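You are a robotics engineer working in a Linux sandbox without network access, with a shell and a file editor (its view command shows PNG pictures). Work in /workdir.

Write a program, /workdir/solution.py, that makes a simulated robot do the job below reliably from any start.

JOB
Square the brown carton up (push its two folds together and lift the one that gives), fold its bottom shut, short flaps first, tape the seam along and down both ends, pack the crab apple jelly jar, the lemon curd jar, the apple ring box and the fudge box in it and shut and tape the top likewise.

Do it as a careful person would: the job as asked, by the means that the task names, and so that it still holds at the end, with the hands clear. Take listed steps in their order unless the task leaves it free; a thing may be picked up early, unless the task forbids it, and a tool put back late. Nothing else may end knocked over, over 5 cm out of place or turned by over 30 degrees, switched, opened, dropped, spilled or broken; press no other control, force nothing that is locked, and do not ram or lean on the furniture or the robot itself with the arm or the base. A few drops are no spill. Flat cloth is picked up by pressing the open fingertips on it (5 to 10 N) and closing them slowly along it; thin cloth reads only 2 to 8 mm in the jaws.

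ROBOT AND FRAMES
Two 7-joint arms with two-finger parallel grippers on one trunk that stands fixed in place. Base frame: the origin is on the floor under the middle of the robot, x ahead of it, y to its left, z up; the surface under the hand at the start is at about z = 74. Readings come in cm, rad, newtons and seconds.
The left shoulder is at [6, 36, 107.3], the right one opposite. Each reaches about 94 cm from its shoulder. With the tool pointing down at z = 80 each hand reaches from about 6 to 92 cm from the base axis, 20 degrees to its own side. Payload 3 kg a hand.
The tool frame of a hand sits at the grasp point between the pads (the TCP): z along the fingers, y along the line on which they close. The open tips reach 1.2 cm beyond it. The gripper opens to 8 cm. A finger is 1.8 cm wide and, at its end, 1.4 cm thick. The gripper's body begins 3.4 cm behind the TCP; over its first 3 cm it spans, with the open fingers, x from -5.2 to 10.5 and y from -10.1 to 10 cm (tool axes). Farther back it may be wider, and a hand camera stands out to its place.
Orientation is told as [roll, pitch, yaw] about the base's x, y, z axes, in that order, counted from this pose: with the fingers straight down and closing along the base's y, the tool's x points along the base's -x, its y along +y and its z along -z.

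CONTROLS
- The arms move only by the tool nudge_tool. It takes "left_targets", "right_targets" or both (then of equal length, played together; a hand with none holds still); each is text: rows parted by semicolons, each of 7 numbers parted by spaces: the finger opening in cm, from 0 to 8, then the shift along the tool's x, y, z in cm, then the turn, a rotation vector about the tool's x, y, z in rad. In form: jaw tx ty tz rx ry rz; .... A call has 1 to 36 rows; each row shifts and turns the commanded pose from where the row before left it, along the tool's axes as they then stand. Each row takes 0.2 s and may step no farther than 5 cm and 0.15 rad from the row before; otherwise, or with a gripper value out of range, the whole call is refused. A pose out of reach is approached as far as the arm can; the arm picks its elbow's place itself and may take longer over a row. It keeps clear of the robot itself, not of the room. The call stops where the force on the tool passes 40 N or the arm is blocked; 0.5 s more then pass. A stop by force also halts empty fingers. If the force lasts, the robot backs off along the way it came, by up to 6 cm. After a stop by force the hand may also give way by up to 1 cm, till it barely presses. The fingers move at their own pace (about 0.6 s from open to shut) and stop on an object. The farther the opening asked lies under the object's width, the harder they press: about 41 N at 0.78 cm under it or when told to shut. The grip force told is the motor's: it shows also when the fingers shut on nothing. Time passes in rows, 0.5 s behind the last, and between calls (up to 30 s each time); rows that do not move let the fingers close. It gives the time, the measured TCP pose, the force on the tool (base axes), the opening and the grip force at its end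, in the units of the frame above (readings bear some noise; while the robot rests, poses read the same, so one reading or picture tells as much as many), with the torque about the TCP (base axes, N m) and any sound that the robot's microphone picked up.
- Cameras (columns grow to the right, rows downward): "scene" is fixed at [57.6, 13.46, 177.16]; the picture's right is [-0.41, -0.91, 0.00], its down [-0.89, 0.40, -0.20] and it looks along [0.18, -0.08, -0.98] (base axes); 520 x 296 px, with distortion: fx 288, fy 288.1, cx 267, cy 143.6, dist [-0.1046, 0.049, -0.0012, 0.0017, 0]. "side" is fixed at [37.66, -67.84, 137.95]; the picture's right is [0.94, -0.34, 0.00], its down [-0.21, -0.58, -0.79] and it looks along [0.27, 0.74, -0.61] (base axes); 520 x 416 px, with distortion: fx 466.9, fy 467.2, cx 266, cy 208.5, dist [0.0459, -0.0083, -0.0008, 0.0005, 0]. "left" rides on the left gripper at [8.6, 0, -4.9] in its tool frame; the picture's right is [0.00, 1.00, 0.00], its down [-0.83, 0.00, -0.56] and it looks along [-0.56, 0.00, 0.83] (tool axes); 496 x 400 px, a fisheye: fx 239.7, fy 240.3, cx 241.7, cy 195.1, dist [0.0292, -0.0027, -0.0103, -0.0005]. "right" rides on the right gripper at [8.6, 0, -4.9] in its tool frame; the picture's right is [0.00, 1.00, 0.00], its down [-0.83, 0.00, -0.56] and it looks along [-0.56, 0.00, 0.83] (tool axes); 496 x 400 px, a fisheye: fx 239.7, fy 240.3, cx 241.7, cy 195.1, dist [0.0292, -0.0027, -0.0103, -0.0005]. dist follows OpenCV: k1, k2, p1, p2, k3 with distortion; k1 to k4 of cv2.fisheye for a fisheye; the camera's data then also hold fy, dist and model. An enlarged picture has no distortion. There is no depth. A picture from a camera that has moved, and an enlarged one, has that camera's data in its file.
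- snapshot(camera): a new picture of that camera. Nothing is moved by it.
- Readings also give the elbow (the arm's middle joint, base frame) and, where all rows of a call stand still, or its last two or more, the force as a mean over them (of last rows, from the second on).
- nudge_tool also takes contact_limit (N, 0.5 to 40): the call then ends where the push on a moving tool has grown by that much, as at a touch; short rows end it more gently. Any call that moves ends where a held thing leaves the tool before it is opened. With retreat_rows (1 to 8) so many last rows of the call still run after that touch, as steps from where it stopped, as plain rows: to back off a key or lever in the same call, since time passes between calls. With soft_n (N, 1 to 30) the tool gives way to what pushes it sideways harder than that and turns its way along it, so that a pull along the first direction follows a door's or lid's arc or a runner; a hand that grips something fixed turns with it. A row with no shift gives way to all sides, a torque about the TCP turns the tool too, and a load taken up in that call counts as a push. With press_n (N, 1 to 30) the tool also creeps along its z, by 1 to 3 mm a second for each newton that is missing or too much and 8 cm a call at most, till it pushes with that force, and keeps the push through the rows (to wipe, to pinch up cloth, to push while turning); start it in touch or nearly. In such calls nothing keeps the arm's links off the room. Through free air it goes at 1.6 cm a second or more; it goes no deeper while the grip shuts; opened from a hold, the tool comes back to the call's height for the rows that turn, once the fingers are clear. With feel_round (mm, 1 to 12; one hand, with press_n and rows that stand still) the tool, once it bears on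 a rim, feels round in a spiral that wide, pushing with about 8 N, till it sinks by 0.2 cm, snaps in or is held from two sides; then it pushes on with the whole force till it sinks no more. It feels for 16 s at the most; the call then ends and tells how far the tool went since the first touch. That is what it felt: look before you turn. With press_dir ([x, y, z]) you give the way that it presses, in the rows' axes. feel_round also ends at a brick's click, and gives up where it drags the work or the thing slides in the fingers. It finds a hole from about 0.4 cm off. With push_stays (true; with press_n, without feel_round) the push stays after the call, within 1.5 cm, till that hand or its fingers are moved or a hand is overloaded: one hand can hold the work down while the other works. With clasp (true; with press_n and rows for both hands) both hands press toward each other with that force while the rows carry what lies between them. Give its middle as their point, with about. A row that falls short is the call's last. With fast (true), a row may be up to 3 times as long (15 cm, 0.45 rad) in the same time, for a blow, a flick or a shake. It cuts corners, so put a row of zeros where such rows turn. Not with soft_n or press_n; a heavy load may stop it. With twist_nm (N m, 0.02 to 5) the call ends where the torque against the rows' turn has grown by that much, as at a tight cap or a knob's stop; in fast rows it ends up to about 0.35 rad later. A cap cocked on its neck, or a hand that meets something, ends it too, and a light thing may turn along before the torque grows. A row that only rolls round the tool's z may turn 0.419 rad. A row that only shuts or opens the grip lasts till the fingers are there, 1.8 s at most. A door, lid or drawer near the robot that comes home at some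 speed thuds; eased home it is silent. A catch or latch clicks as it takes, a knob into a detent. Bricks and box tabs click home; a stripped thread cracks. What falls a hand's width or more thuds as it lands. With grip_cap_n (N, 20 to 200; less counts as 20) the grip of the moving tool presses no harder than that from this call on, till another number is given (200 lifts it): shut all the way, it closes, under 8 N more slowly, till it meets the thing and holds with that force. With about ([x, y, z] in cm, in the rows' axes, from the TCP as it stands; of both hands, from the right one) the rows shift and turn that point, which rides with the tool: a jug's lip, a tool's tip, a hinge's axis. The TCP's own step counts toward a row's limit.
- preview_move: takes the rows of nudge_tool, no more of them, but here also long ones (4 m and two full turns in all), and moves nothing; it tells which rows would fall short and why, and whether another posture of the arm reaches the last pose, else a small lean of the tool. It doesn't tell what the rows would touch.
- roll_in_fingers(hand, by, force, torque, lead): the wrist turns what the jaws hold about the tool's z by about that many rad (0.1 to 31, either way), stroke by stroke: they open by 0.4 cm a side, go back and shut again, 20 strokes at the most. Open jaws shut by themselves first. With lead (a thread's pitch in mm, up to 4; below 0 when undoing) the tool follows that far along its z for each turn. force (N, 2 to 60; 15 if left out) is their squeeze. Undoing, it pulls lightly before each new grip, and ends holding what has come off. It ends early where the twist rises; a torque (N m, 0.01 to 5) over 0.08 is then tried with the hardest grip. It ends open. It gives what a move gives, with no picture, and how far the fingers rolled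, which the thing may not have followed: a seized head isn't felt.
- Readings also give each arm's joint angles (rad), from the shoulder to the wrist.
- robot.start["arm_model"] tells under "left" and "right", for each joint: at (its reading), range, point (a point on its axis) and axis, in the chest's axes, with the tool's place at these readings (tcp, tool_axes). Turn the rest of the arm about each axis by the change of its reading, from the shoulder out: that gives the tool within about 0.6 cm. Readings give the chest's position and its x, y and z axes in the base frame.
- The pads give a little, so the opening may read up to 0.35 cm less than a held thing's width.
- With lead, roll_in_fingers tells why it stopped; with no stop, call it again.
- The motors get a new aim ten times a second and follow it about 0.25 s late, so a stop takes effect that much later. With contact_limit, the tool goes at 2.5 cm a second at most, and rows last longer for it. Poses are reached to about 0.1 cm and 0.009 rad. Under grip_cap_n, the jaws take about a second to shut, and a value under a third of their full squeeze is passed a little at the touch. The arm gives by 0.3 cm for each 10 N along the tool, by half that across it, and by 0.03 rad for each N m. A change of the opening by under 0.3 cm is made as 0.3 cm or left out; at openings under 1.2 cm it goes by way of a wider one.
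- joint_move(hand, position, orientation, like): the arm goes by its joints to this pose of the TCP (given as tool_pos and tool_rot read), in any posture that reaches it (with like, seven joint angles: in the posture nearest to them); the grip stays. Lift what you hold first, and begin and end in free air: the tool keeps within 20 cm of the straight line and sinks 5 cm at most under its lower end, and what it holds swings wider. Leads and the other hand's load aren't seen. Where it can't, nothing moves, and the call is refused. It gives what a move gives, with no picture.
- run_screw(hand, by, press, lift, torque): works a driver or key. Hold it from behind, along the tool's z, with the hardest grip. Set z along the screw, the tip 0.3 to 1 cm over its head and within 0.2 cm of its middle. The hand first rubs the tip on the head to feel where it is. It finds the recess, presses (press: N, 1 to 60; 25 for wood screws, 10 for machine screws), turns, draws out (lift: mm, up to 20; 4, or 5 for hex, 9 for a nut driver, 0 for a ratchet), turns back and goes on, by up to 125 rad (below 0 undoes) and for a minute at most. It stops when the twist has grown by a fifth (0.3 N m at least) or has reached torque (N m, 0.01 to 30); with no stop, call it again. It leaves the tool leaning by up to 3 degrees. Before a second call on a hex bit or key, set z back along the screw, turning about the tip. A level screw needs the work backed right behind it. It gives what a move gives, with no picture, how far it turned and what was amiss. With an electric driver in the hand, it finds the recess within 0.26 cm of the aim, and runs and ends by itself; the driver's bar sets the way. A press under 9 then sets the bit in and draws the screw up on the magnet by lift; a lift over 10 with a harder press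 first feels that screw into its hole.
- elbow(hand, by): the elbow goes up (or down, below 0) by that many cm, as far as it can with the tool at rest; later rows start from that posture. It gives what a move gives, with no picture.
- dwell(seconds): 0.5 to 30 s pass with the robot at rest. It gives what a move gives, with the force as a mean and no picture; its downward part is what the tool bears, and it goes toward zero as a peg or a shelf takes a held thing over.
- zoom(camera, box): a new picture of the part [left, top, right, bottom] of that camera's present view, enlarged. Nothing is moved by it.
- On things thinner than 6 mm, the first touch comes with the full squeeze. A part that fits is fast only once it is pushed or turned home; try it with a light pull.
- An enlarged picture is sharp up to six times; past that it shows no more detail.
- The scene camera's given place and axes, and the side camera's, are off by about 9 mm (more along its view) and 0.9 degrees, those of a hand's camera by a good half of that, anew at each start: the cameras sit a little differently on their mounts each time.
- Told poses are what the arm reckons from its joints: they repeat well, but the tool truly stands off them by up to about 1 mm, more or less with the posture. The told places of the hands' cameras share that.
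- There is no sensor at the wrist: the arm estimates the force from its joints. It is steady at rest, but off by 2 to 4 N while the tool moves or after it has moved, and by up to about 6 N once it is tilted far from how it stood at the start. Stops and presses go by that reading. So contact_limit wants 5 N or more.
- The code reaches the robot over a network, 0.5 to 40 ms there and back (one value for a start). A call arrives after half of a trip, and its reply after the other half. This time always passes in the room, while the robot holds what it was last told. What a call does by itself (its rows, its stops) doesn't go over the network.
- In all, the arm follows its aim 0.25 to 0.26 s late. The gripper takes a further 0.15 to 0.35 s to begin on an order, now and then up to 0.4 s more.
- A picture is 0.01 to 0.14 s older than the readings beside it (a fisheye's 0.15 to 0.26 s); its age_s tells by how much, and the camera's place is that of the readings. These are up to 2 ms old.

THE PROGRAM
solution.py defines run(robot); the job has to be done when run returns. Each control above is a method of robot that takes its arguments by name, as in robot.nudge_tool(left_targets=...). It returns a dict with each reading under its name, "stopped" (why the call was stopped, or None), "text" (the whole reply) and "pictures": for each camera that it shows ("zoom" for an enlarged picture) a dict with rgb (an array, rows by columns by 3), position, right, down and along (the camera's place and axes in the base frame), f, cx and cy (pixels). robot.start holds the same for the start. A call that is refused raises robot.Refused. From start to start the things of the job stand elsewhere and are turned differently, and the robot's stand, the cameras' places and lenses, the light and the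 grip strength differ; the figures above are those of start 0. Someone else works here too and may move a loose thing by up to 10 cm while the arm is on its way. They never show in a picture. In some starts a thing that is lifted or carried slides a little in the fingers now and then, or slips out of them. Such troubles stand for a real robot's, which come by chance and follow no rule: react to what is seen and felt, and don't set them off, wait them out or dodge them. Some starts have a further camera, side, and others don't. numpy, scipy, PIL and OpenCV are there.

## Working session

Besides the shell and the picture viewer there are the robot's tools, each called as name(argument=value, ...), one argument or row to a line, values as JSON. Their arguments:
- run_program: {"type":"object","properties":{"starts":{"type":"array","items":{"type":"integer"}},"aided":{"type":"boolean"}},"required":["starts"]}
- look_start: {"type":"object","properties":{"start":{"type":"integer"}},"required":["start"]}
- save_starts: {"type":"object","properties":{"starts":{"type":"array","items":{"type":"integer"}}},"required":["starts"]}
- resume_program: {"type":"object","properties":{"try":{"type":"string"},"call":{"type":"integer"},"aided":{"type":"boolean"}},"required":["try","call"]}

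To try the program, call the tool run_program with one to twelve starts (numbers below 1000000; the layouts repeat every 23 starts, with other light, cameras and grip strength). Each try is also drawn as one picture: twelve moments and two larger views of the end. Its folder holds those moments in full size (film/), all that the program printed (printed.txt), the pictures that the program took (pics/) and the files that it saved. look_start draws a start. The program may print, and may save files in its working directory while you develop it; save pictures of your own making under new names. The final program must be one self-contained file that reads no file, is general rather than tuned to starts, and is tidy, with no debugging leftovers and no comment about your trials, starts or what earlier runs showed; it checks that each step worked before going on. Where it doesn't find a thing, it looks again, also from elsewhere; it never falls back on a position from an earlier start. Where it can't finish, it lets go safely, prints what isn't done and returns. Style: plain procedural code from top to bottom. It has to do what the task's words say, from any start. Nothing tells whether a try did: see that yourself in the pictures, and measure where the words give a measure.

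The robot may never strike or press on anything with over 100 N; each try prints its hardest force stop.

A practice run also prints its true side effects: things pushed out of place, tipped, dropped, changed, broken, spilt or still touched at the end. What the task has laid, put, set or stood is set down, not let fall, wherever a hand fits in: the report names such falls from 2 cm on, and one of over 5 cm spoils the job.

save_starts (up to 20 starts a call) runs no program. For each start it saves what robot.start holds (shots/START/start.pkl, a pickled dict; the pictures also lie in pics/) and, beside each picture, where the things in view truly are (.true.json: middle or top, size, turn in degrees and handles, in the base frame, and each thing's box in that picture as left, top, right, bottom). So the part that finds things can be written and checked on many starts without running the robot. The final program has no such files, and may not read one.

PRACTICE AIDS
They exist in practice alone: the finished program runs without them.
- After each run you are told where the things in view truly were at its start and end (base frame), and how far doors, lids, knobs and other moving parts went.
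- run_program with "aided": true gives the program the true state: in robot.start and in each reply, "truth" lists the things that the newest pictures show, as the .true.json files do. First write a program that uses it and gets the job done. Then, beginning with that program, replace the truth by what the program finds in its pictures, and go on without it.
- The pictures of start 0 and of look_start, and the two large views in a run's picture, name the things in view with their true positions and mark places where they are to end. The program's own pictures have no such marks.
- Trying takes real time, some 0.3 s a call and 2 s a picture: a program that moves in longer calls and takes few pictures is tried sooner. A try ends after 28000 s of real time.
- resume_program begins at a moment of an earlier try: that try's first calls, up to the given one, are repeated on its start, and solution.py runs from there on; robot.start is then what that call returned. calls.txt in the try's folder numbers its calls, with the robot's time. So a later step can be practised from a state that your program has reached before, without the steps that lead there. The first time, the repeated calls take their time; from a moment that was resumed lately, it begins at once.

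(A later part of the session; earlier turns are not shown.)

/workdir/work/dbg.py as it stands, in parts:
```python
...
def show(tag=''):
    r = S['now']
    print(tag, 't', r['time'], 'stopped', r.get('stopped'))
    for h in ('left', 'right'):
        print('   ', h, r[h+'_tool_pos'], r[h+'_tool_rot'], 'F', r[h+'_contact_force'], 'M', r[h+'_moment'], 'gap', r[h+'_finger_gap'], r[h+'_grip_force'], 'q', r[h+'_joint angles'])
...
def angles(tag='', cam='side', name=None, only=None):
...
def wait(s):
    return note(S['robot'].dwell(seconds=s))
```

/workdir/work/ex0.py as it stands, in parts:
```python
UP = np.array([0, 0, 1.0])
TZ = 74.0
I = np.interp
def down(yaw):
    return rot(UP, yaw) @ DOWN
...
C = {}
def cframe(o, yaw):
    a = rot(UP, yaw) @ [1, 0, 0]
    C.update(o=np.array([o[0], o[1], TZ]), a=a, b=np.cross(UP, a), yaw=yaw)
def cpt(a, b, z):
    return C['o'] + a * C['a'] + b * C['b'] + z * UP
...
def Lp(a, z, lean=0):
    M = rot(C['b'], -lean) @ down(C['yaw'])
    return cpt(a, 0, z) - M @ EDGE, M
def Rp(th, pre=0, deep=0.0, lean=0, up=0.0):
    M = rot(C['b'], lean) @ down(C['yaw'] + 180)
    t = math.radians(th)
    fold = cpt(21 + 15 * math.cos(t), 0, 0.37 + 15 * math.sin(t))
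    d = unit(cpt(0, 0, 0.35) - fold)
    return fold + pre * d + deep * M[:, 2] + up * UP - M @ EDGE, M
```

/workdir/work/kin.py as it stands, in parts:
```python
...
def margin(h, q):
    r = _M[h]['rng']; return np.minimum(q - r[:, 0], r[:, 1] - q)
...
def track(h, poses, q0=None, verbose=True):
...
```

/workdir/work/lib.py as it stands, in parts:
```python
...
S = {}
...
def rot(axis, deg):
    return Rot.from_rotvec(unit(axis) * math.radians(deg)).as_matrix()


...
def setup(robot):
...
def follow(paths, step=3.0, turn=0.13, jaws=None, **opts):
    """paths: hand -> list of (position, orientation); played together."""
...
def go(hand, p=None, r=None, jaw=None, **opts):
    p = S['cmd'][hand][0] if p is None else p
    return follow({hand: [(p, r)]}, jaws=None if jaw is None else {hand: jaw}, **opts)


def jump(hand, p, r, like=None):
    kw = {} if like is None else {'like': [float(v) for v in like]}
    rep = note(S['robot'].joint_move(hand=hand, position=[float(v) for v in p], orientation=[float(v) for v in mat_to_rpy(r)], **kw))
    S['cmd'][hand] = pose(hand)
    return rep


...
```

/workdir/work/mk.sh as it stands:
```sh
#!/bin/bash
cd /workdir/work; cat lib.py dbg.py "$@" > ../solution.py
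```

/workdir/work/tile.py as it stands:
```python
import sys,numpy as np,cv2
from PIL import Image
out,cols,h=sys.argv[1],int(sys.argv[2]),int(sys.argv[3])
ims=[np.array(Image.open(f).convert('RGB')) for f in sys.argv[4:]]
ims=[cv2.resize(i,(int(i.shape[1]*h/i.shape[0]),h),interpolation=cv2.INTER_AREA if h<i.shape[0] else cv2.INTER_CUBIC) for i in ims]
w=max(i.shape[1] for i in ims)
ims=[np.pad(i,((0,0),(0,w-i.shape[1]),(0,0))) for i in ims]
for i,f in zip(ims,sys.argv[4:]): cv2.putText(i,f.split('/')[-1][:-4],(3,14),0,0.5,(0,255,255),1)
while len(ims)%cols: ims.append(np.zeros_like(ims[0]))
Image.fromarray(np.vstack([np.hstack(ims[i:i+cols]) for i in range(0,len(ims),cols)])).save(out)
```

```bash
cd /workdir/work; cat >> ex0.py <<'E'
def Ltop(th, press, a=10.5, b=0):
    t = math.radians(th)
    return cpt(a + 15 * math.cos(t), b, 0.35 + 15 * math.sin(t) + 0.35 + 1.2 - press), down(C['yaw'])
def stop_pose(th, pre):
    lean = I(th, [30, 65], [0, 20]); l = math.radians(lean); t = math.radians(th)
    z = 0.3 + 1.76 * math.sin(l)
    a_tip = min(0, (z - 0.35) / math.tan(t) - 0.35 / math.sin(t)) if th > 45 else 0
    h = z + 5.5 * math.cos(l) + 4.32 * math.sin(l)
    a_box = (h - 0.35) / math.tan(t) - 0.35 / math.sin(t) - (4.32 * math.cos(l) - 5.5 * math.sin(l))
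    return Lp(min(a_tip, a_box) + pre, z, lean)
def open_up(top=88):
    follow({'left': [Lp(-1.5, 10), Lp(-1.5, 1.5)], 'right': [Rp(2, -1.5, up=10), Rp(2, -1.5, up=1.5)]}, jaws={'left': 6, 'right': 6})
    follow({'left': [Lp(-1.5, .3), Lp(1.5, .3)], 'right': [Rp(2, -1.5), Rp(2, 1.5)]}, step=0.3)
    pre = lambda t: I(t, [2, 8, 20, 34], [1.5, 1.5, 0.7, 0.0])
    ths = np.arange(4, top + 1, 2)
    for part in (ths[:20], ths[20:30], ths[30:36], ths[36:]):
        follow({'left': [stop_pose(t, pre(t)) for t in part],
                'right': [Rp(t, pre(t) - I(t, [30, 80], [0, 0.35]), I(t, [16, 40, 70, 86], [0, 1.5, 2.5, 4.5])) for t in part]}, step=1.0)
        angles('th %d' % part[-1], 'side', 'o%d' % part[-1])
E
cat > e6.py <<'E'
def run(robot):
    setup(robot)
    cframe([66.2, 5.1], -90)
    open_up(88)
    p, r = S['cmd']['left']
    follow({'left': [(p - 3 * C['a'] + UP, None), (p - 5 * C['a'] + 20 * UP, down(-90))]})
    angles('left off', 'side', 'loff')
    follow({'left': [Ltop(90, -4)]})
    follow({'left': [Ltop(90, 0.4)]}, step=0.5)
    angles('top', 'side', 'top')
    p, r = S['cmd']['right']
    follow({'right': [(p + 1 * C['a'] + UP, None), (p + 12 * C['a'] + 8 * UP, None)]})
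    angles('right off', 'side', 'roff')
E
./mk.sh ex0.py e6.py
```

```text
(no output)
```

resume_program(
  try="016_start19",
  call=27,
  aided=true,
)

```text
start 19: the program ran to its end; ended at 73 s after 17 calls; force stops 2, the hardest at 56 N; side effects: none; picture: runs/017_start19/film.png
truly, at the start (base frame, cm): brown carton middle [73.0, 7.5, 74.2], turned -90.0 degrees; crab apple jelly jar middle [56.5, 19.7, 77.1], turned 68.0 degrees; brown carton inside top [68.8, 7.5, 81.8], turned -90.0 degrees; lemon curd jar middle [60.6, -26.9, 77.1], turned -67.0 degrees; apple ring box middle [79.4, 26.6, 77.0], turned -119.0 degrees; fudge box middle [72.1, -30.3, 76.0], turned -144.0 degrees; brown carton left bottom flap middle [64.8, 10.5, 74.8], turned to 0.0 degrees (shut 90.0, open 0.0); brown carton back bottom flap middle [64.4, -7.5, 75.1], turned to 0.0 degrees (shut 90.0, open 0.0); red tape gun middle [72.9, 38.8, 76.9], turned 0.0 degrees; brown carton front bottom flap middle [64.4, 7.5, 74.2], turned to 0.0 degrees (shut 90.0, open 0.0); brown carton left wall middle [73.0, 10.5, 74.8], turned to 2.0 degrees (shut 90.0, open 0.0); brown carton back wall middle [73.0, -7.5, 75.1], turned to 178.0 degrees (shut 90.0, open 0.0); brown carton left top flap middle [81.2, 10.5, 74.8], turned to 0.0 degrees (shut 90.0, open 0.0); brown carton back top flap middle [81.6, -7.5, 75.1], turned to 0.0 degrees (shut 90.0, open 0.0); brown carton front top flap middle [81.6, 7.5, 74.2], turned to 0.0 degrees (shut 90.0, open 0.0)
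truly, at the end (base frame, cm): brown carton middle [74.4, 4.3, 74.2], turned -94.0 degrees; crab apple jelly jar middle [56.5, 19.7, 77.1], turned 68.0 degrees; brown carton inside top [70.2, 4.6, 81.8], turned -94.0 degrees; lemon curd jar middle [57.9, -54.0, 77.1], turned -67.0 degrees; apple ring box middle [70.0, 55.0, 77.0], turned 180.0 degrees; fudge box middle [67.9, -54.0, 76.0], turned 180.0 degrees; brown carton back bottom flap middle [64.8, -9.5, 78.7], turned to 0.0 degrees (shut 90.0, open 0.0); brown carton back wall middle [73.4, -10.1, 78.7], turned to 164.2 degrees (shut 90.0, open 0.0); brown carton right bottom flap middle [65.0, -12.8, 76.3], turned to 0.8 degrees (shut 90.0, open 0.0); brown carton right wall middle [73.2, -13.4, 76.2], turned to 15.8 degrees (shut 90.0, open 0.0); brown carton front bottom flap middle [65.8, 4.9, 74.2], turned to 1.0 degrees (shut 90.0, open 0.0); brown carton left bottom flap middle [66.4, 8.2, 76.6], turned to -0.1 degrees (shut 90.0, open 0.0); brown carton back top flap middle [82.0, -10.6, 78.7], turned to -0.4 degrees (shut 90.0, open 0.0); brown carton left wall middle [74.6, 7.6, 76.6], turned to 15.8 degrees (shut 90.0, open 0.0); brown carton right top flap middle [81.4, -13.9, 76.3], turned to 1.1 degrees (shut 90.0, open 0.0); brown carton left top flap middle [82.8, 7.1, 76.6], turned to 0.2 degrees (shut 90.0, open 0.0)
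truly, parts that move: brown carton left bottom flap turns from 90 (shut) to 0 (open) degrees: 0 at the start, -0.1 to 0 on the way, -0.1 at the end; brown carton back bottom flap turns from 90 (shut) to 0 (open) degrees: 0 at the start, 0 to 0 on the way, 0 at the end; brown carton front bottom flap turns from 90 (shut) to 0 (open) degrees: 0 at the start, 0 to 1 on the way, 1 at the end; brown carton left wall turns from 90 (shut) to 0 (open) degrees: 2 at the start, 2 to 68 on the way, 15.8 at the end; brown carton back wall turns from 90 (shut) to 0 (open) degrees: 178 at the start, 112 to 178 on the way, 164.2 at the end; brown carton left top flap turns from 90 (shut) to 0 (open) degrees: 0 at the start, 0 to 0.2 on the way, 0.2 at the end; brown carton back top flap turns from 90 (shut) to 0 (open) degrees: 0 at the start, -0.4 to 0 on the way, -0.4 at the end; brown carton front top flap turns from 90 (shut) to 0 (open) degrees: 0 at the start, 0 to 0.9 on the way, 0.6 at the end
th 42  baw=144 lw=36 ([66.3, -5.0, 74.2], -90.0, 0) | L [66.2, 6.6, 75.5] [0.0, 9.4, -3.2] R [66.4, -28.5, 84.4] [-2.3, -13.0, 4.4]
th 62  baw=124 lw=56 ([66.3, -4.7, 74.4], -90.0, 1) | L [66.3, 7.1, 75.7] [-0.6, 13.8, -0.9] R [66.5, -24.7, 87.8] [-2.8, -18.5, 19.8]
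th 74 stopped in row 6 (right hand): the force on the tool passed its limit at 42 N (the readings are from after the stop); the commanded pose is now the measured one baw=115 lw=65 ([66.4, -4.6, 74.4], -90.0, 1) | L [66.4, 7.3, 75.6] [-0.6, 2.8, 0.5] R [66.6, -22.5, 89.1] [0.0, -3.3, 1.5]
th 88 stopped in row 4 (right hand): the force on the tool passed its limit at 56 N (the readings are from after the stop); the commanded pose is now the measured one baw=112 lw=68 ([66.4, -4.5, 74.5], -90.0, 2) | L [66.4, 7.4, 75.7] [-0.4, 3.8, 0.2] R [66.7, -21.9, 89.3] [1.8, -5.2, 2.1]
left off  baw=163 lw=17 ([74.1, 4.1, 76.4], -93.0, 12) | L [66.4, 12.3, 95.8] [2.0, 0.6, -1.1] R [66.7, -21.8, 89.3] [-0.2, -2.0, -1.0]
top  baw=164 lw=16 ([74.4, 4.3, 74.2], -94.0, 0) | L [66.2, -5.6, 90.5] [1.3, 1.4, 0.5] R [66.7, -21.8, 89.3] [-0.4, -2.0, -0.9]
right off  baw=164 lw=16 ([74.4, 4.3, 74.2], -94.0, 0) | L [66.2, -5.5, 90.5] [1.3, 1.5, 0.3] R [66.7, -33.8, 97.3] [-0.2, -0.2, 0.0]
```

```bash
cd /workdir/runs/017_start19; ls; python ../../work/tile.py ../../work/t.png 3 416 o42.png o62.png o74.png o88.png loff.png top.png; cat calls.txt | cut -c1-150 | tail -20
```

```text
calls.txt
film
film.png
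loff.pkl
loff.png
o42.pkl
o42.png
o62.pkl
o62.png
o74.pkl
o74.png
o88.pkl
o88.png
pics
printed.txt
roff.pkl
roff.png
solution.py
top.pkl
top.png
25 47.3 s snapshot
26 48.6 s nudge_tool
27 48.6 s snapshot
28 50.5 s nudge_tool
29 54.0 s nudge_tool
30 58.5 s nudge_tool
31 58.5 s snapshot
32 61.2 s nudge_tool
33 61.2 s snapshot
34 63.1 s nudge_tool
35 63.1 s snapshot
36 64.4 s nudge_tool
37 64.4 s snapshot
38 66.9 s nudge_tool
39 66.9 s snapshot
40 68.7 s nudge_tool
41 71.0 s nudge_tool
42 71.1 s snapshot
43 72.9 s nudge_tool
44 72.9 s snapshot
```

View /workdir/work/t.png

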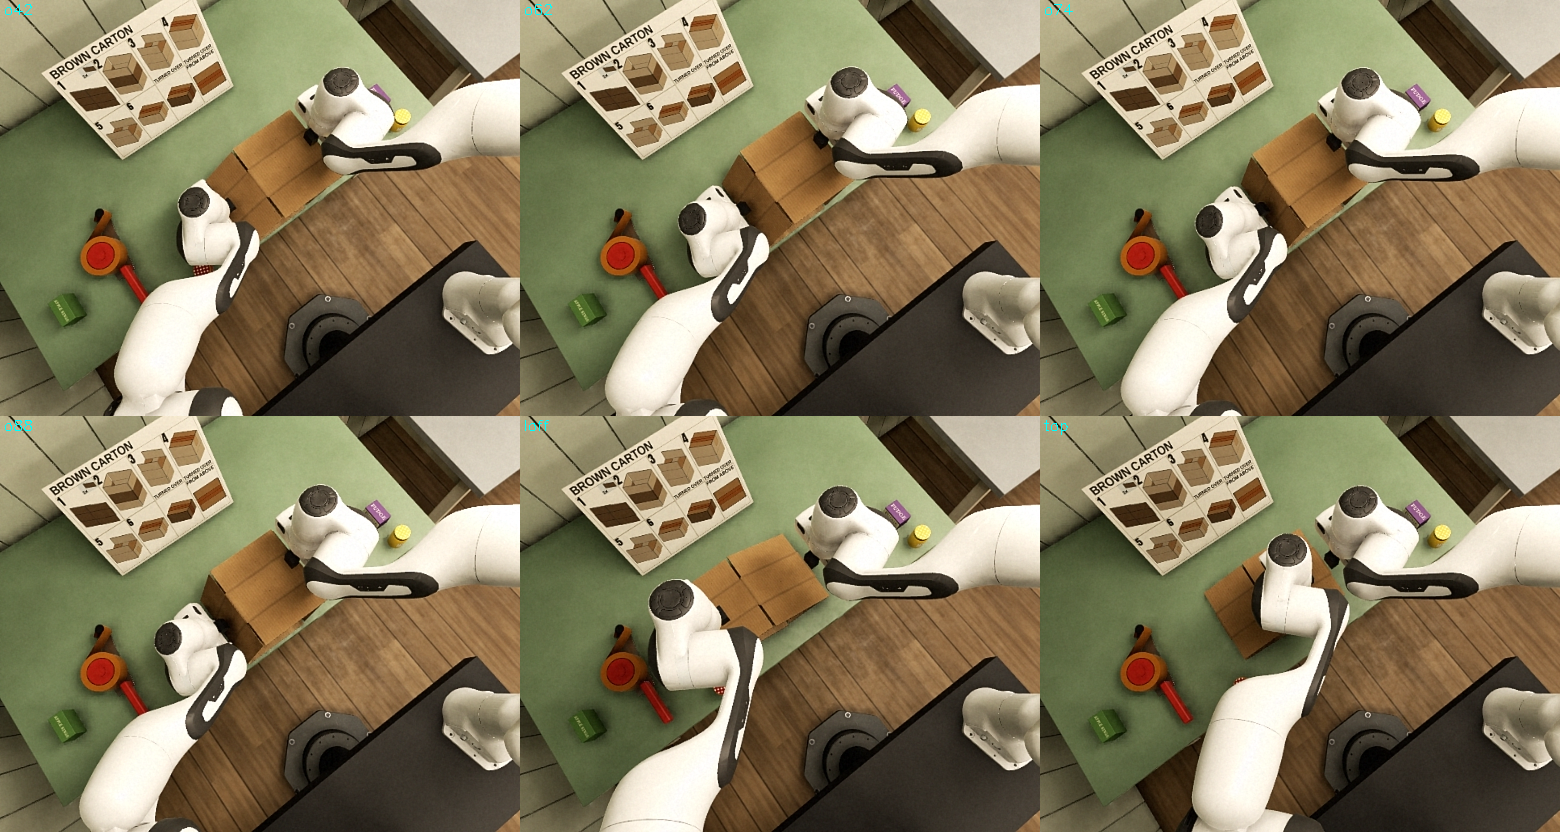

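```bash
cd /workdir/work; cat >> ex0.py <<'E'
def Np(th, pre=0, press=0.0):
    t = math.radians(th)
    p, M = Rp(th, pre)
    return p - press * (math.cos(t) * C['a'] + math.sin(t) * UP), M
def open_up2(top=76):
    follow({'left': [Lp(-1.5, 10), Lp(-1.5, 1.5)], 'right': [Rp(2, -1.5, up=10), Rp(2, -1.5, up=1.5)]}, jaws={'left': 6, 'right': 6})
    follow({'left': [Lp(-1.5, .3), Lp(1.5, .3)], 'right': [Rp(2, -1.5), Rp(2, 1.5)]}, step=0.3)
    pre = lambda t: I(t, [2, 8, 20, 34], [1.5, 1.5, 0.7, 0.2])
    ths = np.arange(4, top + 1, 2)
    for part in (ths[:20], ths[20:30], ths[30:]):
        follow({'left': [stop_pose(t, pre(t)) for t in part], 'right': [Np(t, pre(t), I(t, [30, 70], [0, 0.2])) for t in part]}, step=1.0)
        angles('th %d' % part[-1], 'side', 'o%d' % part[-1])
E
cat > e6.py <<'E'
def run(robot):
    setup(robot)
    cframe([66.2, 5.1], -90)
    open_up2(80)
    p, r = S['cmd']['left']
    follow({'left': [(p - 2 * C['a'], None)]}, step=0.5)
    angles('left off', 'side', 'loff')
    follow({'left': [(p - 3 * C['a'] + 8 * UP, None), (p - 16 * C['a'] + 20 * UP, down(-90))]})
    angles('left off', 'side', 'loff2')
    for a, b in ((80, 100), (100, 120), (120, 140)):
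        follow({'right': [Np(t, 0.2, 0.2) for t in range(a + 2, b + 1, 2)]}, step=1.0)
        angles('th %d' % b, 'side', 'o%d' % b)
    follow({'right': [Np(t, 0.2, 0.2) for t in range(138, 109, -2)]}, step=1.0)
    angles('back', 'side', 'back')
    follow({'right': [Np(t, 0.2, I(t, [100, 110], [-1, 0.2])) for t in range(108, 99, -2)]}, step=1.0)
    angles('back', 'side', 'back2')
    go('right', S['cmd']['right'][0] + 5 * UP)
    angles('free', 'side', 'free')
E
./mk.sh ex0.py e6.py
```

```text
(no output)
```

resume_program(
  try="016_start19",
  call=27,
  aided=true,
)

```text
start 19: the program ran to its end; ended at 82 s after 24 calls; force stops 0; side effects: none; picture: runs/018_start19/film.png
truly, at the start (base frame, cm): brown carton middle [73.0, 7.5, 74.2], turned -90.0 degrees; crab apple jelly jar middle [56.5, 19.7, 77.1], turned 68.0 degrees; brown carton inside top [68.8, 7.5, 81.8], turned -90.0 degrees; lemon curd jar middle [60.6, -26.9, 77.1], turned -67.0 degrees; apple ring box middle [79.4, 26.6, 77.0], turned -119.0 degrees; fudge box middle [72.1, -30.3, 76.0], turned -144.0 degrees; brown carton left bottom flap middle [64.8, 10.5, 74.8], turned to 0.0 degrees (shut 90.0, open 0.0); brown carton back bottom flap middle [64.4, -7.5, 75.1], turned to 0.0 degrees (shut 90.0, open 0.0); red tape gun middle [72.9, 38.8, 76.9], turned 0.0 degrees; brown carton front bottom flap middle [64.4, 7.5, 74.2], turned to 0.0 degrees (shut 90.0, open 0.0); brown carton left wall middle [73.0, 10.5, 74.8], turned to 2.0 degrees (shut 90.0, open 0.0); brown carton back wall middle [73.0, -7.5, 75.1], turned to 178.0 degrees (shut 90.0, open 0.0); brown carton left top flap middle [81.2, 10.5, 74.8], turned to 0.0 degrees (shut 90.0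, open 0.0); brown carton back top flap middle [81.6, -7.5, 75.1], turned to 0.0 degrees (shut 90.0, open 0.0); brown carton front top flap middle [81.6, 7.5, 74.2], turned to 0.0 degrees (shut 90.0, open 0.0)
truly, at the end (base frame, cm): brown carton middle [66.0, 0.0, 74.2], turned -90.0 degrees; crab apple jelly jar middle [56.5, 19.7, 77.1], turned 68.0 degrees; brown carton inside top [61.8, 0.0, 81.8], turned -90.0 degrees; lemon curd jar middle [57.9, -54.0, 77.1], turned -67.0 degrees; apple ring box middle [70.0, 55.0, 77.0], turned 180.0 degrees; fudge box middle [67.9, -54.0, 76.0], turned 180.0 degrees; brown carton back wall middle [66.1, -13.6, 80.9], turned to 155.1 degrees (shut 90.0, open 0.0); brown carton back top flap middle [74.7, -13.6, 80.9], turned to 0.0 degrees (shut 90.0, open 0.0); brown carton back bottom flap middle [57.4, -13.6, 80.9], turned to 0.0 degrees (shut 90.0, open 0.0); brown carton right wall middle [66.1, -17.4, 77.4], turned to 24.9 degrees (shut 90.0, open 0.0); brown carton right top flap middle [74.3, -17.4, 77.4], turned to -0.0 degrees (shut 90.0, open 0.0); brown carton right bottom flap middle [57.8, -17.4, 77.4], turned to -0.0 degrees (shut 90.0, open 0.0); brown carton left wall middle [66.0, 3.8, 77.7], turned to 24.9 degrees (shut 90.0, open 0.0); red tape gun middle [72.9, 38.8, 76.9], turned 0.0 degrees; brown carton left top flap middle [74.3, 3.8, 77.7], turned to 0.0 degrees (shut 90.0, open 0.0); brown carton left bottom flap middle [57.8, 3.7, 77.7], turned to 0.0 degrees (shut 90.0, open 0.0)
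truly, parts that move: brown carton left bottom flap turns from 90 (shut) to 0 (open) degrees: 0 at the start, 0 to 0 on the way, 0 at the end; brown carton back bottom flap turns from 90 (shut) to 0 (open) degrees: 0 at the start, 0 to 0 on the way, 0 at the end; brown carton front bottom flap turns from 90 (shut) to 0 (open) degrees: 0 at the start, 0 to 0.1 on the way, 0.1 at the end; brown carton left wall turns from 90 (shut) to 0 (open) degrees: 2 at the start, 2 to 80 on the way, 24.9 at the end; brown carton back wall turns from 90 (shut) to 0 (open) degrees: 178 at the start, 100 to 178 on the way, 155.1 at the end; brown carton left top flap turns from 90 (shut) to 0 (open) degrees: 0 at the start, 0 to 0 on the way, 0 at the end; brown carton back top flap turns from 90 (shut) to 0 (open) degrees: 0 at the start, 0 to 0 on the way, 0 at the end; brown carton front top flap turns from 90 (shut) to 0 (open) degrees: 0 at the start, 0 to 0.1 on the way, 0.1 at the end
th 42  baw=137 lw=43 rw=43 ([66.2, -5.4, 74.3], -90.0, 0) | L [66.2, 6.2, 75.6] [-0.6, 4.9, -3.0] R [66.3, -27.9, 85.7] [-0.8, -6.8, 1.1]
th 62  baw=116 lw=64 rw=64 ([66.2, -5.5, 74.5], -90.0, 2) | L [66.2, 6.4, 75.8] [0.5, 3.6, -1.6] R [66.3, -23.7, 88.9] [-1.5, -6.2, 4.5]
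th 80  baw=100 lw=80 rw=80 ([66.2, -5.3, 74.2], -90.0, 0) | L [66.3, 7.5, 75.9] [-1.9, 5.0, 2.1] R [66.3, -19.2, 90.3] [0.7, -4.5, 3.7]
left off  baw=112 lw=68 rw=68 ([66.1, -2.5, 74.4], -90.0, 1) | L [66.2, 9.4, 75.8] [1.0, 1.0, 0.8] R [66.2, -19.2, 90.1] [0.2, -1.7, -0.1]
left off  baw=155 lw=25 rw=25 ([66.0, 0.0, 74.2], -90.0, 0) | L [66.2, 23.3, 95.9] [0.5, 0.7, -1.1] R [66.2, -19.1, 90.1] [-0.5, -0.4, 0.1]
th 100  baw=155 lw=25 rw=25 ([66.0, 0.0, 74.2], -90.0, 0) | L [66.2, 23.3, 95.9] [0.0, 0.7, -0.5] R [66.2, -14.1, 90.1] [-0.1, 0.3, -0.9]
th 120  baw=155 lw=25 rw=25 ([66.0, 0.0, 74.2], -90.0, 0) | L [66.2, 23.3, 95.9] [-0.2, 0.8, -0.5] R [66.2, -9.2, 88.3] [-0.5, -0.7, -0.7]
th 140  baw=155 lw=25 rw=25 ([66.0, 0.0, 74.2], -90.0, 0) | L [66.2, 23.3, 95.9] [0.0, 0.7, -0.8] R [66.2, -5.3, 85.0] [-0.6, 0.1, -0.4]
back  baw=155 lw=25 rw=25 ([66.0, 0.0, 74.2], -90.0, 0) | L [66.2, 23.3, 95.9] [0.5, 0.8, -1.2] R [66.2, -11.5, 89.5] [0.2, 0.2, 1.0]
back  baw=155 lw=25 rw=25 ([66.0, 0.0, 74.2], -90.0, 0) | L [66.2, 23.3, 95.9] [0.6, 0.7, -1.3] R [66.2, -13.8, 91.3] [-0.3, 0.3, 0.3]
free  baw=155 lw=25 rw=25 ([66.0, 0.0, 74.2], -90.0, 0) | L [66.2, 23.3, 95.9] [0.2, 0.1, -1.7] R [66.2, -13.8, 96.3] [0.5, -0.7, -0.3]
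```

```bash
cd /workdir/work; cat > e6.py <<'E'
def run(robot):
    setup(robot)
    cframe([66.2, 5.1], -90)
    open_up2(80)
    ths = range(82, 93, 2)
    follow({'left': [stop_pose(t, 0.2) for t in ths], 'right': [Np(t, 0.2, I(t, [80, 92], [0.2, 0.55])) for t in ths]}, step=1.0)
    angles('92', 'side', 'o92')
    p, r = S['cmd']['left']
    follow({'left': [(p - 2 * C['a'], None)]}, step=0.5)
    angles('left off', 'side', 'loff')
    follow({'left': [(p - 3 * C['a'] + 8 * UP, None), (p - 16 * C['a'] + 20 * UP, down(-90))]})
    angles('left off', 'side', 'loff2')
    for a, b in ((92, 106), (106, 120), (120, 136), (136, 150)):
        follow({'right': [Np(t, 0.2, 0.5) for t in range(a + 2, b + 1, 2)]}, step=1.0)
        angles('th %d' % b, 'side', 'o%d' % b)
    for a, b in ((150, 130), (130, 110), (110, 90)):
        follow({'right': [Np(t, 0.2, 0.3) for t in range(a - 2, b - 1, -2)]}, step=1.0)
        angles('back %d' % b, 'side', 'b%d' % b)
    go('right', S['cmd']['right'][0] + 1 * UP + 3 * C['a'], step=0.3)
    angles('free', 'side', 'free')
    go('right', S['cmd']['right'][0] + 5 * UP)
    angles('free', 'side', 'free')
    wait(10)
    angles('free', 'side', 'free')
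E
./mk.sh ex0.py e6.py
```

```text
(no output)
```

resume_program(
  try="016_start19",
  call=27,
  aided=true,
)

```text
start 19: the program ran to its end; ended at 100 s after 34 calls; force stops 2, the hardest at 50 N; side effects: none; picture: runs/019_start19/film.png
truly, at the start (base frame, cm): brown carton middle [73.0, 7.5, 74.2], turned -90.0 degrees; crab apple jelly jar middle [56.5, 19.7, 77.1], turned 68.0 degrees; brown carton inside top [68.8, 7.5, 81.8], turned -90.0 degrees; lemon curd jar middle [60.6, -26.9, 77.1], turned -67.0 degrees; apple ring box middle [79.4, 26.6, 77.0], turned -119.0 degrees; fudge box middle [72.1, -30.3, 76.0], turned -144.0 degrees; brown carton left bottom flap middle [64.8, 10.5, 74.8], turned to 0.0 degrees (shut 90.0, open 0.0); brown carton back bottom flap middle [64.4, -7.5, 75.1], turned to 0.0 degrees (shut 90.0, open 0.0); red tape gun middle [72.9, 38.8, 76.9], turned 0.0 degrees; brown carton front bottom flap middle [64.4, 7.5, 74.2], turned to 0.0 degrees (shut 90.0, open 0.0); brown carton left wall middle [73.0, 10.5, 74.8], turned to 2.0 degrees (shut 90.0, open 0.0); brown carton back wall middle [73.0, -7.5, 75.1], turned to 178.0 degrees (shut 90.0, open 0.0); brown carton left top flap middle [81.2, 10.5, 74.8], turned to 0.0 degrees (shut 90.0, open 0.0); brown carton back top flap middle [81.6, -7.5, 75.1], turned to 0.0 degrees (shut 90.0, open 0.0); brown carton front top flap middle [81.6, 7.5, 74.2], turned to 0.0 degrees (shut 90.0, open 0.0)
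truly, at the end (base frame, cm): brown carton middle [65.9, -6.6, 74.2], turned -90.0 degrees; crab apple jelly jar middle [56.5, 19.7, 77.1], turned 68.0 degrees; brown carton inside top [61.7, -6.6, 81.8], turned -90.0 degrees; lemon curd jar middle [57.9, -54.0, 77.1], turned -67.0 degrees; apple ring box middle [70.0, 55.0, 77.0], turned 180.0 degrees; fudge box middle [67.9, -54.0, 76.0], turned 180.0 degrees; brown carton back wall middle [66.0, -7.0, 89.5], turned to 91.9 degrees (shut 90.0, open 0.0); brown carton right wall middle [66.0, -17.5, 81.9], turned to 88.1 degrees (shut 90.0, open 0.0); brown carton right top flap middle [74.2, -17.4, 81.8], turned to -0.0 degrees (shut 90.0, open 0.0); brown carton back top flap middle [74.6, -7.0, 89.5], turned to 0.0 degrees (shut 90.0, open 0.0); brown carton right bottom flap middle [57.8, -17.5, 81.8], turned to -0.0 degrees (shut 90.0, open 0.0); brown carton back bottom flap middle [57.3, -7.1, 89.5], turned to 0.0 degrees (shut 90.0, open 0.0); brown carton left wall middle [65.9, 3.9, 81.9], turned to 88.1 degrees (shut 90.0, open 0.0); red tape gun middle [72.9, 38.8, 76.9], turned 0.0 degrees; brown carton left top flap middle [74.1, 3.9, 81.9], turned to 0.0 degrees (shut 90.0, open 0.0); brown carton left bottom flap middle [57.7, 3.8, 81.9], turned to 0.0 degrees (shut 90.0, open 0.0)
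truly, parts that move: brown carton left bottom flap turns from 90 (shut) to 0 (open) degrees: 0 at the start, 0 to 0 on the way, 0 at the end; brown carton back bottom flap turns from 90 (shut) to 0 (open) degrees: 0 at the start, 0 to 0 on the way, 0 at the end; brown carton front bottom flap turns from 90 (shut) to 0 (open) degrees: 0 at the start, 0 to 0.1 on the way, 0.1 at the end; brown carton left wall turns from 90 (shut) to 0 (open) degrees: 2 at the start, 2 to 135 on the way, 88.1 at the end; brown carton back wall turns from 90 (shut) to 0 (open) degrees: 178 at the start, 45 to 178 on the way, 91.9 at the end; brown carton left top flap turns from 90 (shut) to 0 (open) degrees: 0 at the start, 0 to 0 on the way, 0 at the end; brown carton back top flap turns from 90 (shut) to 0 (open) degrees: 0 at the start, 0 to 0 on the way, 0 at the end; brown carton front top flap turns from 90 (shut) to 0 (open) degrees: 0 at the start, 0 to 0.1 on the way, 0.1 at the end
 rw=43 ([66.3, -5.5, 74.2], -90.0, 0) | L [66.2, 6.1, 75.5] [-0.2, 4.4, -2.3] R [66.3, -27.9, 85.8] [-0.7, -6.7, 1.6]
th 62  baw=116 lw=64 rw=64 ([66.3, -5.5, 74.5], -90.0, 2) | L [66.3, 6.4, 75.7] [0.3, 4.5, -2.0] R [66.3, -23.7, 88.9] [-0.9, -6.4, 4.6]
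th 80  baw=100 lw=80 rw=80 ([66.3, -5.4, 74.2], -90.0, 0) | L [66.3, 7.4, 75.9] [-1.3, 4.2, 2.2] R [66.3, -19.3, 90.3] [0.6, -4.7, 3.8]
92  baw=88 lw=92 rw=92 ([66.3, -5.4, 74.2], -90.0, 0) | L [66.2, 9.0, 75.9] [0.5, 4.6, 1.0] R [66.3, -16.2, 90.6] [-2.6, -4.7, 9.5]
left off  baw=87 lw=93 rw=93 ([66.3, -5.4, 74.2], -90.0, 0) | L [66.2, 10.9, 75.8] [0.4, 0.9, 0.5] R [66.3, -16.0, 90.6] [-2.3, -2.4, 9.4]
left off  baw=87 lw=93 rw=93 ([66.3, -5.4, 74.2], -90.0, 0) | L [66.3, 24.8, 95.9] [0.4, 0.4, -0.2] R [66.3, -16.0, 90.6] [-1.5, -2.0, 9.1]
th 106  baw=74 lw=106 rw=106 ([66.3, -5.4, 74.2], -90.0, 0) | L [66.3, 24.8, 95.9] [0.4, 0.5, -0.1] R [66.3, -12.4, 90.0] [-2.3, 1.1, 7.8]
th 120  baw=59 lw=121 rw=121 ([66.3, -5.4, 74.2], -90.0, 0) | L [66.3, 24.8, 95.9] [0.4, 0.4, -0.1] R [66.3, -9.1, 88.6] [-0.4, 3.0, 8.4]
th 136  baw=45 lw=135 rw=135 ([66.3, -5.6, 74.2], -90.0, 0) | L [66.2, 24.8, 95.8] [0.3, 1.1, 0.5] R [66.4, -6.4, 86.4] [-0.9, -7.1, 16.6]
th 150 stopped in row 5 (right hand): the force on the tool passed its limit at 47 N (the readings are from after the stop); the commanded pose is now the measured one baw=45 lw=135 rw=135 ([66.6, -4.7, 74.2], -90.0, 0) | L [66.2, 24.8, 95.8] [0.6, 0.3, -0.9] R [66.7, -5.5, 86.4] [0.5, -0.3, 6.1]
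back 130 stopped in row 4 (right hand): the force on the tool passed its limit at 50 N (the readings are from after the stop); the commanded pose is now the measured one baw=45 lw=135 rw=135 ([66.8, -4.4, 74.2], -90.0, 0) | L [66.2, 24.8, 95.8] [0.3, 0.1, 1.1] R [66.9, -5.2, 86.4] [1.5, 0.4, 6.5]
back 110  baw=65 lw=115 rw=115 ([66.0, -6.6, 74.2], -90.0, 0) | L [66.2, 24.8, 95.8] [-0.3, 0.1, 0.4] R [66.2, -11.6, 89.3] [-0.1, 0.7, 1.2]
back 90  baw=84 lw=96 rw=96 ([66.0, -6.6, 74.2], -90.0, 0) | L [66.2, 24.8, 95.8] [-0.4, 0.1, 0.5] R [66.2, -16.5, 90.5] [-3.2, 0.1, 8.9]
free  baw=92 lw=88 rw=88 ([65.9, -6.6, 74.2], -90.0, 0) | L [66.2, 24.8, 95.8] [-0.4, -0.1, 0.2] R [66.2, -19.6, 91.0] [0.2, -0.5, 0.4]
free  baw=92 lw=88 rw=88 ([65.9, -6.6, 74.2], -90.0, 0) | L [66.3, 24.8, 95.8] [-1.4, 0.3, 0.4] R [66.2, -19.6, 96.1] [0.6, -0.7, -0.2]
free  baw=92 lw=88 rw=88 ([65.9, -6.6, 74.2], -90.0, 0) | L [66.2, 24.8, 95.8] [-1.1, 0.5, 0.0] R [66.2, -19.6, 96.0] [0.4, -0.8, 0.2]
```

```bash
cd /workdir/work
cat > k1.py <<'E'
from kin import *
import sys
def clasp_pose(h, c, tilt, roll, half=10.85+1.2):
    s = 1 if h=='left' else -1
    z = np.array([0,-s*math.cos(math.radians(tilt)),-math.sin(math.radians(tilt))])
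    x = np.array([0,-s*math.sin(math.radians(tilt)),math.cos(math.radians(tilt))])*CAM
    R = rot([0,1,0],roll)@np.column_stack([x,np.cross(z,x),z])
    return np.array(c)+[0,s*half,0],R
for CAM in (1,-1):
  for tilt in (0,30):
    for h in ('left','right'):
        print(h,'cam',CAM,'tilt',tilt)
        rolls=(0,45,90,135,180) if tilt==0 else (0,45,90)
        for sg in (1,-1):
            out=track(h,[clasp_pose(h,[64,-5,85],tilt,sg*r) for r in rolls],verbose=False)
            print('   ',' | '.join('%d: e%.0f m%.2f q5 %.1f q6 %.1f q7 %.1f'%(sg*r,e,margin(h,q).min(),q[4],q[5],q[6]) for r,(q,e) in zip(rolls,out)))
E
python k1.py
```

```text
left cam 1 tilt 0
    0: e0 m0.89 q5 1.6 q6 1.4 q7 0.5 | 45: e0 m0.81 q5 1.6 q6 1.4 q7 1.3 | 90: e0 m0.02 q5 1.6 q6 1.4 q7 2.1 | 135: e23 m0.00 q5 1.6 q6 1.4 q7 2.1 | 180: e46 m0.00 q5 1.6 q6 1.4 q7 2.1
    0: e0 m0.89 q5 1.6 q6 1.4 q7 0.5 | -45: e0 m0.89 q5 1.6 q6 1.4 q7 -0.3 | -90: e0 m0.89 q5 1.6 q6 1.4 q7 -1.1 | -135: e0 m0.89 q5 1.6 q6 1.4 q7 -1.9 | -180: e0 m0.89 q5 1.6 q6 1.4 q7 -2.7
right cam 1 tilt 0
    0: e0 m0.91 q5 1.5 q6 1.5 q7 0.5 | 45: e0 m0.80 q5 1.5 q6 1.5 q7 1.3 | 90: e0 m0.02 q5 1.5 q6 1.6 q7 2.1 | 135: e23 m0.00 q5 1.6 q6 1.6 q7 2.1 | 180: e46 m0.00 q5 1.6 q6 1.6 q7 2.1
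    0: e0 m0.91 q5 1.5 q6 1.5 q7 0.5 | -45: e0 m0.90 q5 1.5 q6 1.5 q7 -0.3 | -90: e0 m0.90 q5 1.5 q6 1.5 q7 -1.1 | -135: e0 m0.90 q5 1.5 q6 1.5 q7 -1.9 | -180: e0 m0.90 q5 1.5 q6 1.5 q7 -2.7
left cam 1 tilt 30
    0: e0 m1.09 q5 1.4 q6 1.0 q7 0.7 | 45: e0 m0.53 q5 1.2 q6 1.5 q7 1.5 | 90: e5 m0.00 q5 1.5 q6 2.0 q7 2.1
    0: e0 m1.09 q5 1.4 q6 1.0 q7 0.7 | -45: e0 m0.88 q5 2.0 q6 0.9 q7 -0.4 | -90: e0 m0.64 q5 2.2 q6 1.2 q7 -1.4
right cam 1 tilt 30
    0: e0 m1.08 q5 1.3 q6 1.1 q7 0.7 | 45: e0 m0.60 q5 1.1 q6 1.6 q7 1.5 | 90: e3 m0.00 q5 1.5 q6 2.1 q7 2.1
    0: e0 m1.08 q5 1.3 q6 1.1 q7 0.7 | -45: e0 m0.91 q5 1.8 q6 1.0 q7 -0.4 | -90: e0 m0.82 q5 2.0 q6 1.3 q7 -1.3
left cam -1 tilt 0
    0: e0 m0.89 q5 1.6 q6 1.4 q7 -2.7 | 45: e0 m0.89 q5 1.6 q6 1.4 q7 -1.9 | 90: e0 m0.89 q5 1.6 q6 1.4 q7 -1.1 | 135: e0 m0.89 q5 1.6 q6 1.4 q7 -0.3 | 180: e0 m0.89 q5 1.6 q6 1.4 q7 0.5
    0: e0 m0.89 q5 1.6 q6 1.4 q7 -2.7 | -45: e0 m0.21 q5 1.7 q6 1.5 q7 -3.4 | -90: e13 m0.00 q5 2.1 q6 1.9 q7 -3.6 | -135: e34 m0.00 q5 2.9 q6 2.2 q7 -3.6 | -180: e59 m0.00 q5 2.9 q6 2.1 q7 -3.6
right cam -1 tilt 0
    0: e0 m0.90 q5 1.5 q6 1.5 q7 -2.7 | 45: e0 m0.90 q5 1.5 q6 1.5 q7 -1.9 | 90: e0 m0.91 q5 1.5 q6 1.5 q7 -1.1 | 135: e0 m0.91 q5 1.5 q6 1.5 q7 -0.3 | 180: e0 m0.91 q5 1.5 q6 1.5 q7 0.5
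    0: e0 m0.90 q5 1.5 q6 1.5 q7 -2.7 | -45: e0 m0.22 q5 1.4 q6 1.4 q7 -3.4 | -90: e0 m0.00 q5 0.2 q6 0.8 q7 -3.6 | -135: e17 m0.00 q5 -0.5 q6 0.7 q7 -3.6 | -180: e38 m0.00 q5 -0.9 q6 0.6 q7 -3.6
left cam -1 tilt 30
    0: e0 m1.09 q5 1.4 q6 1.0 q7 -2.4 | 45: e0 m0.89 q5 1.2 q6 1.4 q7 -1.6 | 90: e0 m0.63 q5 1.2 q6 1.8 q7 -0.9
    0: e0 m1.09 q5 1.4 q6 1.0 q7 -2.4 | -45: e0 m0.21 q5 2.1 q6 1.1 q7 -3.4 | -90: e11 m0.00 q5 2.9 q6 1.7 q7 -3.6
right cam -1 tilt 30
    0: e0 m1.08 q5 1.3 q6 1.0 q7 -2.5 | 45: e0 m0.92 q5 1.0 q6 1.5 q7 -1.6 | 90: e0 m0.64 q5 1.1 q6 1.9 q7 -0.9
    0: e0 m1.08 q5 1.3 q6 1.0 q7 -2.5 | -45: e0 m0.14 q5 1.9 q6 1.1 q7 -3.5 | -90: e8 m0.00 q5 2.9 q6 2.0 q7 -3.6
```

```bash
cd /workdir/work; cat >> ex0.py <<'E'
def clasp_poses(mid, yaw, grip, roll, half, tilt=30):
    """mid: carton centre; grip: contact line offset (b, z) from centre at roll -90."""
    a = rot(UP, yaw) @ [1, 0, 0]; b = np.cross(UP, a)
    turn = rot(-a, roll + 90)
    t = math.radians(tilt); out = {}
    for h, s in (('left', 1), ('right', -1)):
        z = s * a * math.cos(t) - UP * math.sin(t); x = s * a * math.sin(t) + UP * math.cos(t)
        M = rot(-a, roll) @ np.column_stack([x, np.cross(z, x), z])
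        out[h] = (np.array(mid) + turn @ (grip[0] * b + grip[1] * UP) - s * half * a - M @ [0.88, 0, 1.2], M)
    return out
def both(seq, **kw):
    return follow({h: [q[h] for q in seq] for h in ('left', 'right')}, **kw)
def roll90(xy, yaw, h0, h1, grip, to=None, tag=''):
    to = xy if to is None else to
    P = lambda xy, h, roll, half: clasp_poses([xy[0], xy[1], TZ + h], yaw, grip, roll, half)
    both([P(xy, h0 + 14, -90, 17), P(xy, h0, -90, 15)], jaws={'left': 2.5, 'right': 2.5}, step=4)
    both([P(xy, h0, -90, 12)], step=1.5)
    both([P(xy, h0, -90, 10.85 - 0.45)], step=0.3)
    angles('clasped', 'side', tag + 'c0')
    both([P(xy, 16.5, -90, 10.4)] + [P(np.array(xy) + (np.array(to) - xy) * (r + 90) / 90, 16.5, r, 10.4) for r in range(-84, 1, 6)] + [P(to, h1 + 1, 0, 10.4)], step=1.5)
    angles('rolled', 'side', tag + 'c1')
    both([P(to, h1, 0, 10.4)], step=0.3)
    angles('down', 'side')
    both([P(to, h1, 0, 11.5)], step=0.3)
    both([P(to, h1, 0, 15), P(to, h1 + 12, 0, 17)])
    angles('free', 'side', tag + 'c2')
E
cat > e7.py <<'E'
def run(robot):
    setup(robot)
    go('right', [64, -30, 100], down(60))
    go('left', [64, 16, 100], down(-60))
    q = clasp_poses([66, -6.8, TZ + 22], -90, (0, 4), -90, 17)
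    for h in q:
        jump(h, *q[h])
    show()
    roll90([66, -6.8], -90, 7.85, 12.3, (0, 4), to=[64, -6.8])
E
./mk.sh ex0.py e7.py; tail -3 ../runs/019_start19/calls.txt
```

```text
59 89.3 s snapshot
60 100.0 s dwell
61 100.0 s snapshot
```

resume_program(
  try="019_start19",
  call=61,
  aided=true,
)

```text
start 19: the program ran to its end; ended at 127 s after 15 calls; force stops 4, the hardest at 90 N; side effects: none; picture: runs/020_start19/film.png
truly, at the start (base frame, cm): brown carton middle [73.0, 7.5, 74.2], turned -90.0 degrees; crab apple jelly jar middle [56.5, 19.7, 77.1], turned 68.0 degrees; brown carton inside top [68.8, 7.5, 81.8], turned -90.0 degrees; lemon curd jar middle [60.6, -26.9, 77.1], turned -67.0 degrees; apple ring box middle [79.4, 26.6, 77.0], turned -119.0 degrees; fudge box middle [72.1, -30.3, 76.0], turned -144.0 degrees; brown carton left bottom flap middle [64.8, 10.5, 74.8], turned to 0.0 degrees (shut 90.0, open 0.0); brown carton back bottom flap middle [64.4, -7.5, 75.1], turned to 0.0 degrees (shut 90.0, open 0.0); red tape gun middle [72.9, 38.8, 76.9], turned 0.0 degrees; brown carton front bottom flap middle [64.4, 7.5, 74.2], turned to 0.0 degrees (shut 90.0, open 0.0); brown carton left wall middle [73.0, 10.5, 74.8], turned to 2.0 degrees (shut 90.0, open 0.0); brown carton back wall middle [73.0, -7.5, 75.1], turned to 178.0 degrees (shut 90.0, open 0.0); brown carton left top flap middle [81.2, 10.5, 74.8], turned to 0.0 degrees (shut 90.0, open 0.0); brown carton back top flap middle [81.6, -7.5, 75.1], turned to 0.0 degrees (shut 90.0, open 0.0); brown carton front top flap middle [81.6, 7.5, 74.2], turned to 0.0 degrees (shut 90.0, open 0.0)
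truly, at the end (base frame, cm): brown carton middle [64.4, -7.3, 74.2], turned -90.0 degrees; crab apple jelly jar middle [56.4, 20.2, 77.1], turned 65.0 degrees; lemon curd jar middle [57.9, -54.0, 77.1], turned -67.0 degrees; apple ring box middle [70.0, 55.0, 77.0], turned 180.0 degrees; fudge box middle [67.9, -54.0, 76.0], turned 180.0 degrees; brown carton right wall middle [64.5, -18.2, 81.9], turned to 88.2 degrees (shut 90.0, open 0.0); brown carton right top flap middle [72.7, -18.1, 81.8], turned to 0.8 degrees (shut 90.0, open 0.0); brown carton left wall middle [64.3, 3.2, 81.9], turned to 88.2 degrees (shut 90.0, open 0.0); brown carton left top flap middle [72.6, 3.2, 81.9], turned to 0.5 degrees (shut 90.0, open 0.0); brown carton back wall middle [64.4, -7.7, 89.5], turned to 91.8 degrees (shut 90.0, open 0.0); brown carton back top flap middle [73.0, -7.7, 89.5], turned to 0.1 degrees (shut 90.0, open 0.0); brown carton right bottom flap middle [56.2, -18.2, 81.8], turned to -0.0 degrees (shut 90.0, open 0.0); brown carton left bottom flap middle [56.1, 3.1, 81.9], turned to 0.0 degrees (shut 90.0, open 0.0); brown carton back bottom flap middle [55.8, -7.8, 89.5], turned to 0.1 degrees (shut 90.0, open 0.0); brown carton front top flap middle [73.0, -7.2, 74.2], turned to 1.0 degrees (shut 90.0, open 0.0); brown carton front bottom flap middle [55.8, -7.3, 74.3], turned to 1.1 degrees (shut 90.0, open 0.0)
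truly, parts that move: brown carton left bottom flap turns from 90 (shut) to 0 (open) degrees: 0 at the start, 0 to 0 on the way, 0 at the end; brown carton back bottom flap turns from 90 (shut) to 0 (open) degrees: 0 at the start, 0 to 0.1 on the way, 0.1 at the end; brown carton front bottom flap turns from 90 (shut) to 0 (open) degrees: 0 at the start, 0 to 1.1 on the way, 1.1 at the end; brown carton left wall turns from 90 (shut) to 0 (open) degrees: 2 at the start, 2 to 135 on the way, 88.2 at the end; brown carton back wall turns from 90 (shut) to 0 (open) degrees: 178 at the start, 45 to 178 on the way, 91.8 at the end; brown carton left top flap turns from 90 (shut) to 0 (open) degrees: 0 at the start, 0 to 0.5 on the way, 0.5 at the end; brown carton back top flap turns from 90 (shut) to 0 (open) degrees: 0 at the start, 0 to 0.1 on the way, 0.1 at the end; brown carton front top flap turns from 90 (shut) to 0 (open) degrees: 0 at the start, 0 to 1 on the way, 1 at the end
 t 110.8 stopped None
    left [66.18, 11.71, 100.0] [-1.571, 0.0, 0.519] F [-1.5, 1.3, 1.9] M [0.3, 0.22, 0.08] gap 6.03 0.1 q [-0.379, 0.403, 0.59, 2.173, 2.079, 1.033, -1.164]
    right [66.16, -25.28, 100.01] [1.573, -0.002, -0.522] F [-0.3, -0.6, -2.3] M [0.26, -0.13, 0.4] gap 5.97 0.0 q [-0.548, 0.358, 0.464, 2.22, 1.843, 1.218, -1.054]
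clasped  baw=91 lw=89 rw=89 ([66.0, -6.6, 74.2], -89.0, 0) | L [66.3, 5.6, 86.4] [-3.0, 8.6, 10.7] R [66.2, -19.2, 85.9] [1.4, -7.7, 1.1]
rolled  baw=87 lw=93 rw=93 ([64.4, -7.5, 74.2], -90.0, 0) | L [68.2, 5.6, 87.5] [-0.9, 9.8, 2.6] R [68.0, -19.1, 87.1] [0.3, -8.4, 1.4]
down  baw=88 lw=92 rw=92 ([64.4, -7.3, 74.2], -90.0, 0) | L [68.1, 5.6, 86.4] [-0.9, 8.6, 1.6] R [67.9, -19.2, 86.1] [0.1, -8.1, 2.2]
free  baw=92 lw=88 rw=88 ([64.4, -7.3, 74.2], -90.0, 0) | L [67.7, 12.2, 98.2] [-1.3, 2.0, 2.4] R [67.9, -25.4, 98.1] [0.3, 1.8, -2.1]
```

```bash
cd /workdir/runs/020_start19; tail -16 calls.txt | cut -c1-250; python ../../work/tile.py ../../work/t.png 3 416 c0.png c1.png c2.png
```

```text
61 100.0 s snapshot
62 101.5 s nudge_tool
63 103.8 s nudge_tool
64 107.6 s joint_move
65 110.8 s joint_move
66 112.4 s nudge_tool
67 113.9 s nudge_tool
68 116.4 s nudge_tool
69 116.4 s snapshot
70 121.9 s nudge_tool
71 121.9 s snapshot
72 123.3 s nudge_tool
73 123.3 s snapshot
74 124.7 s nudge_tool
75 126.7 s nudge_tool
76 126.7 s snapshot
```

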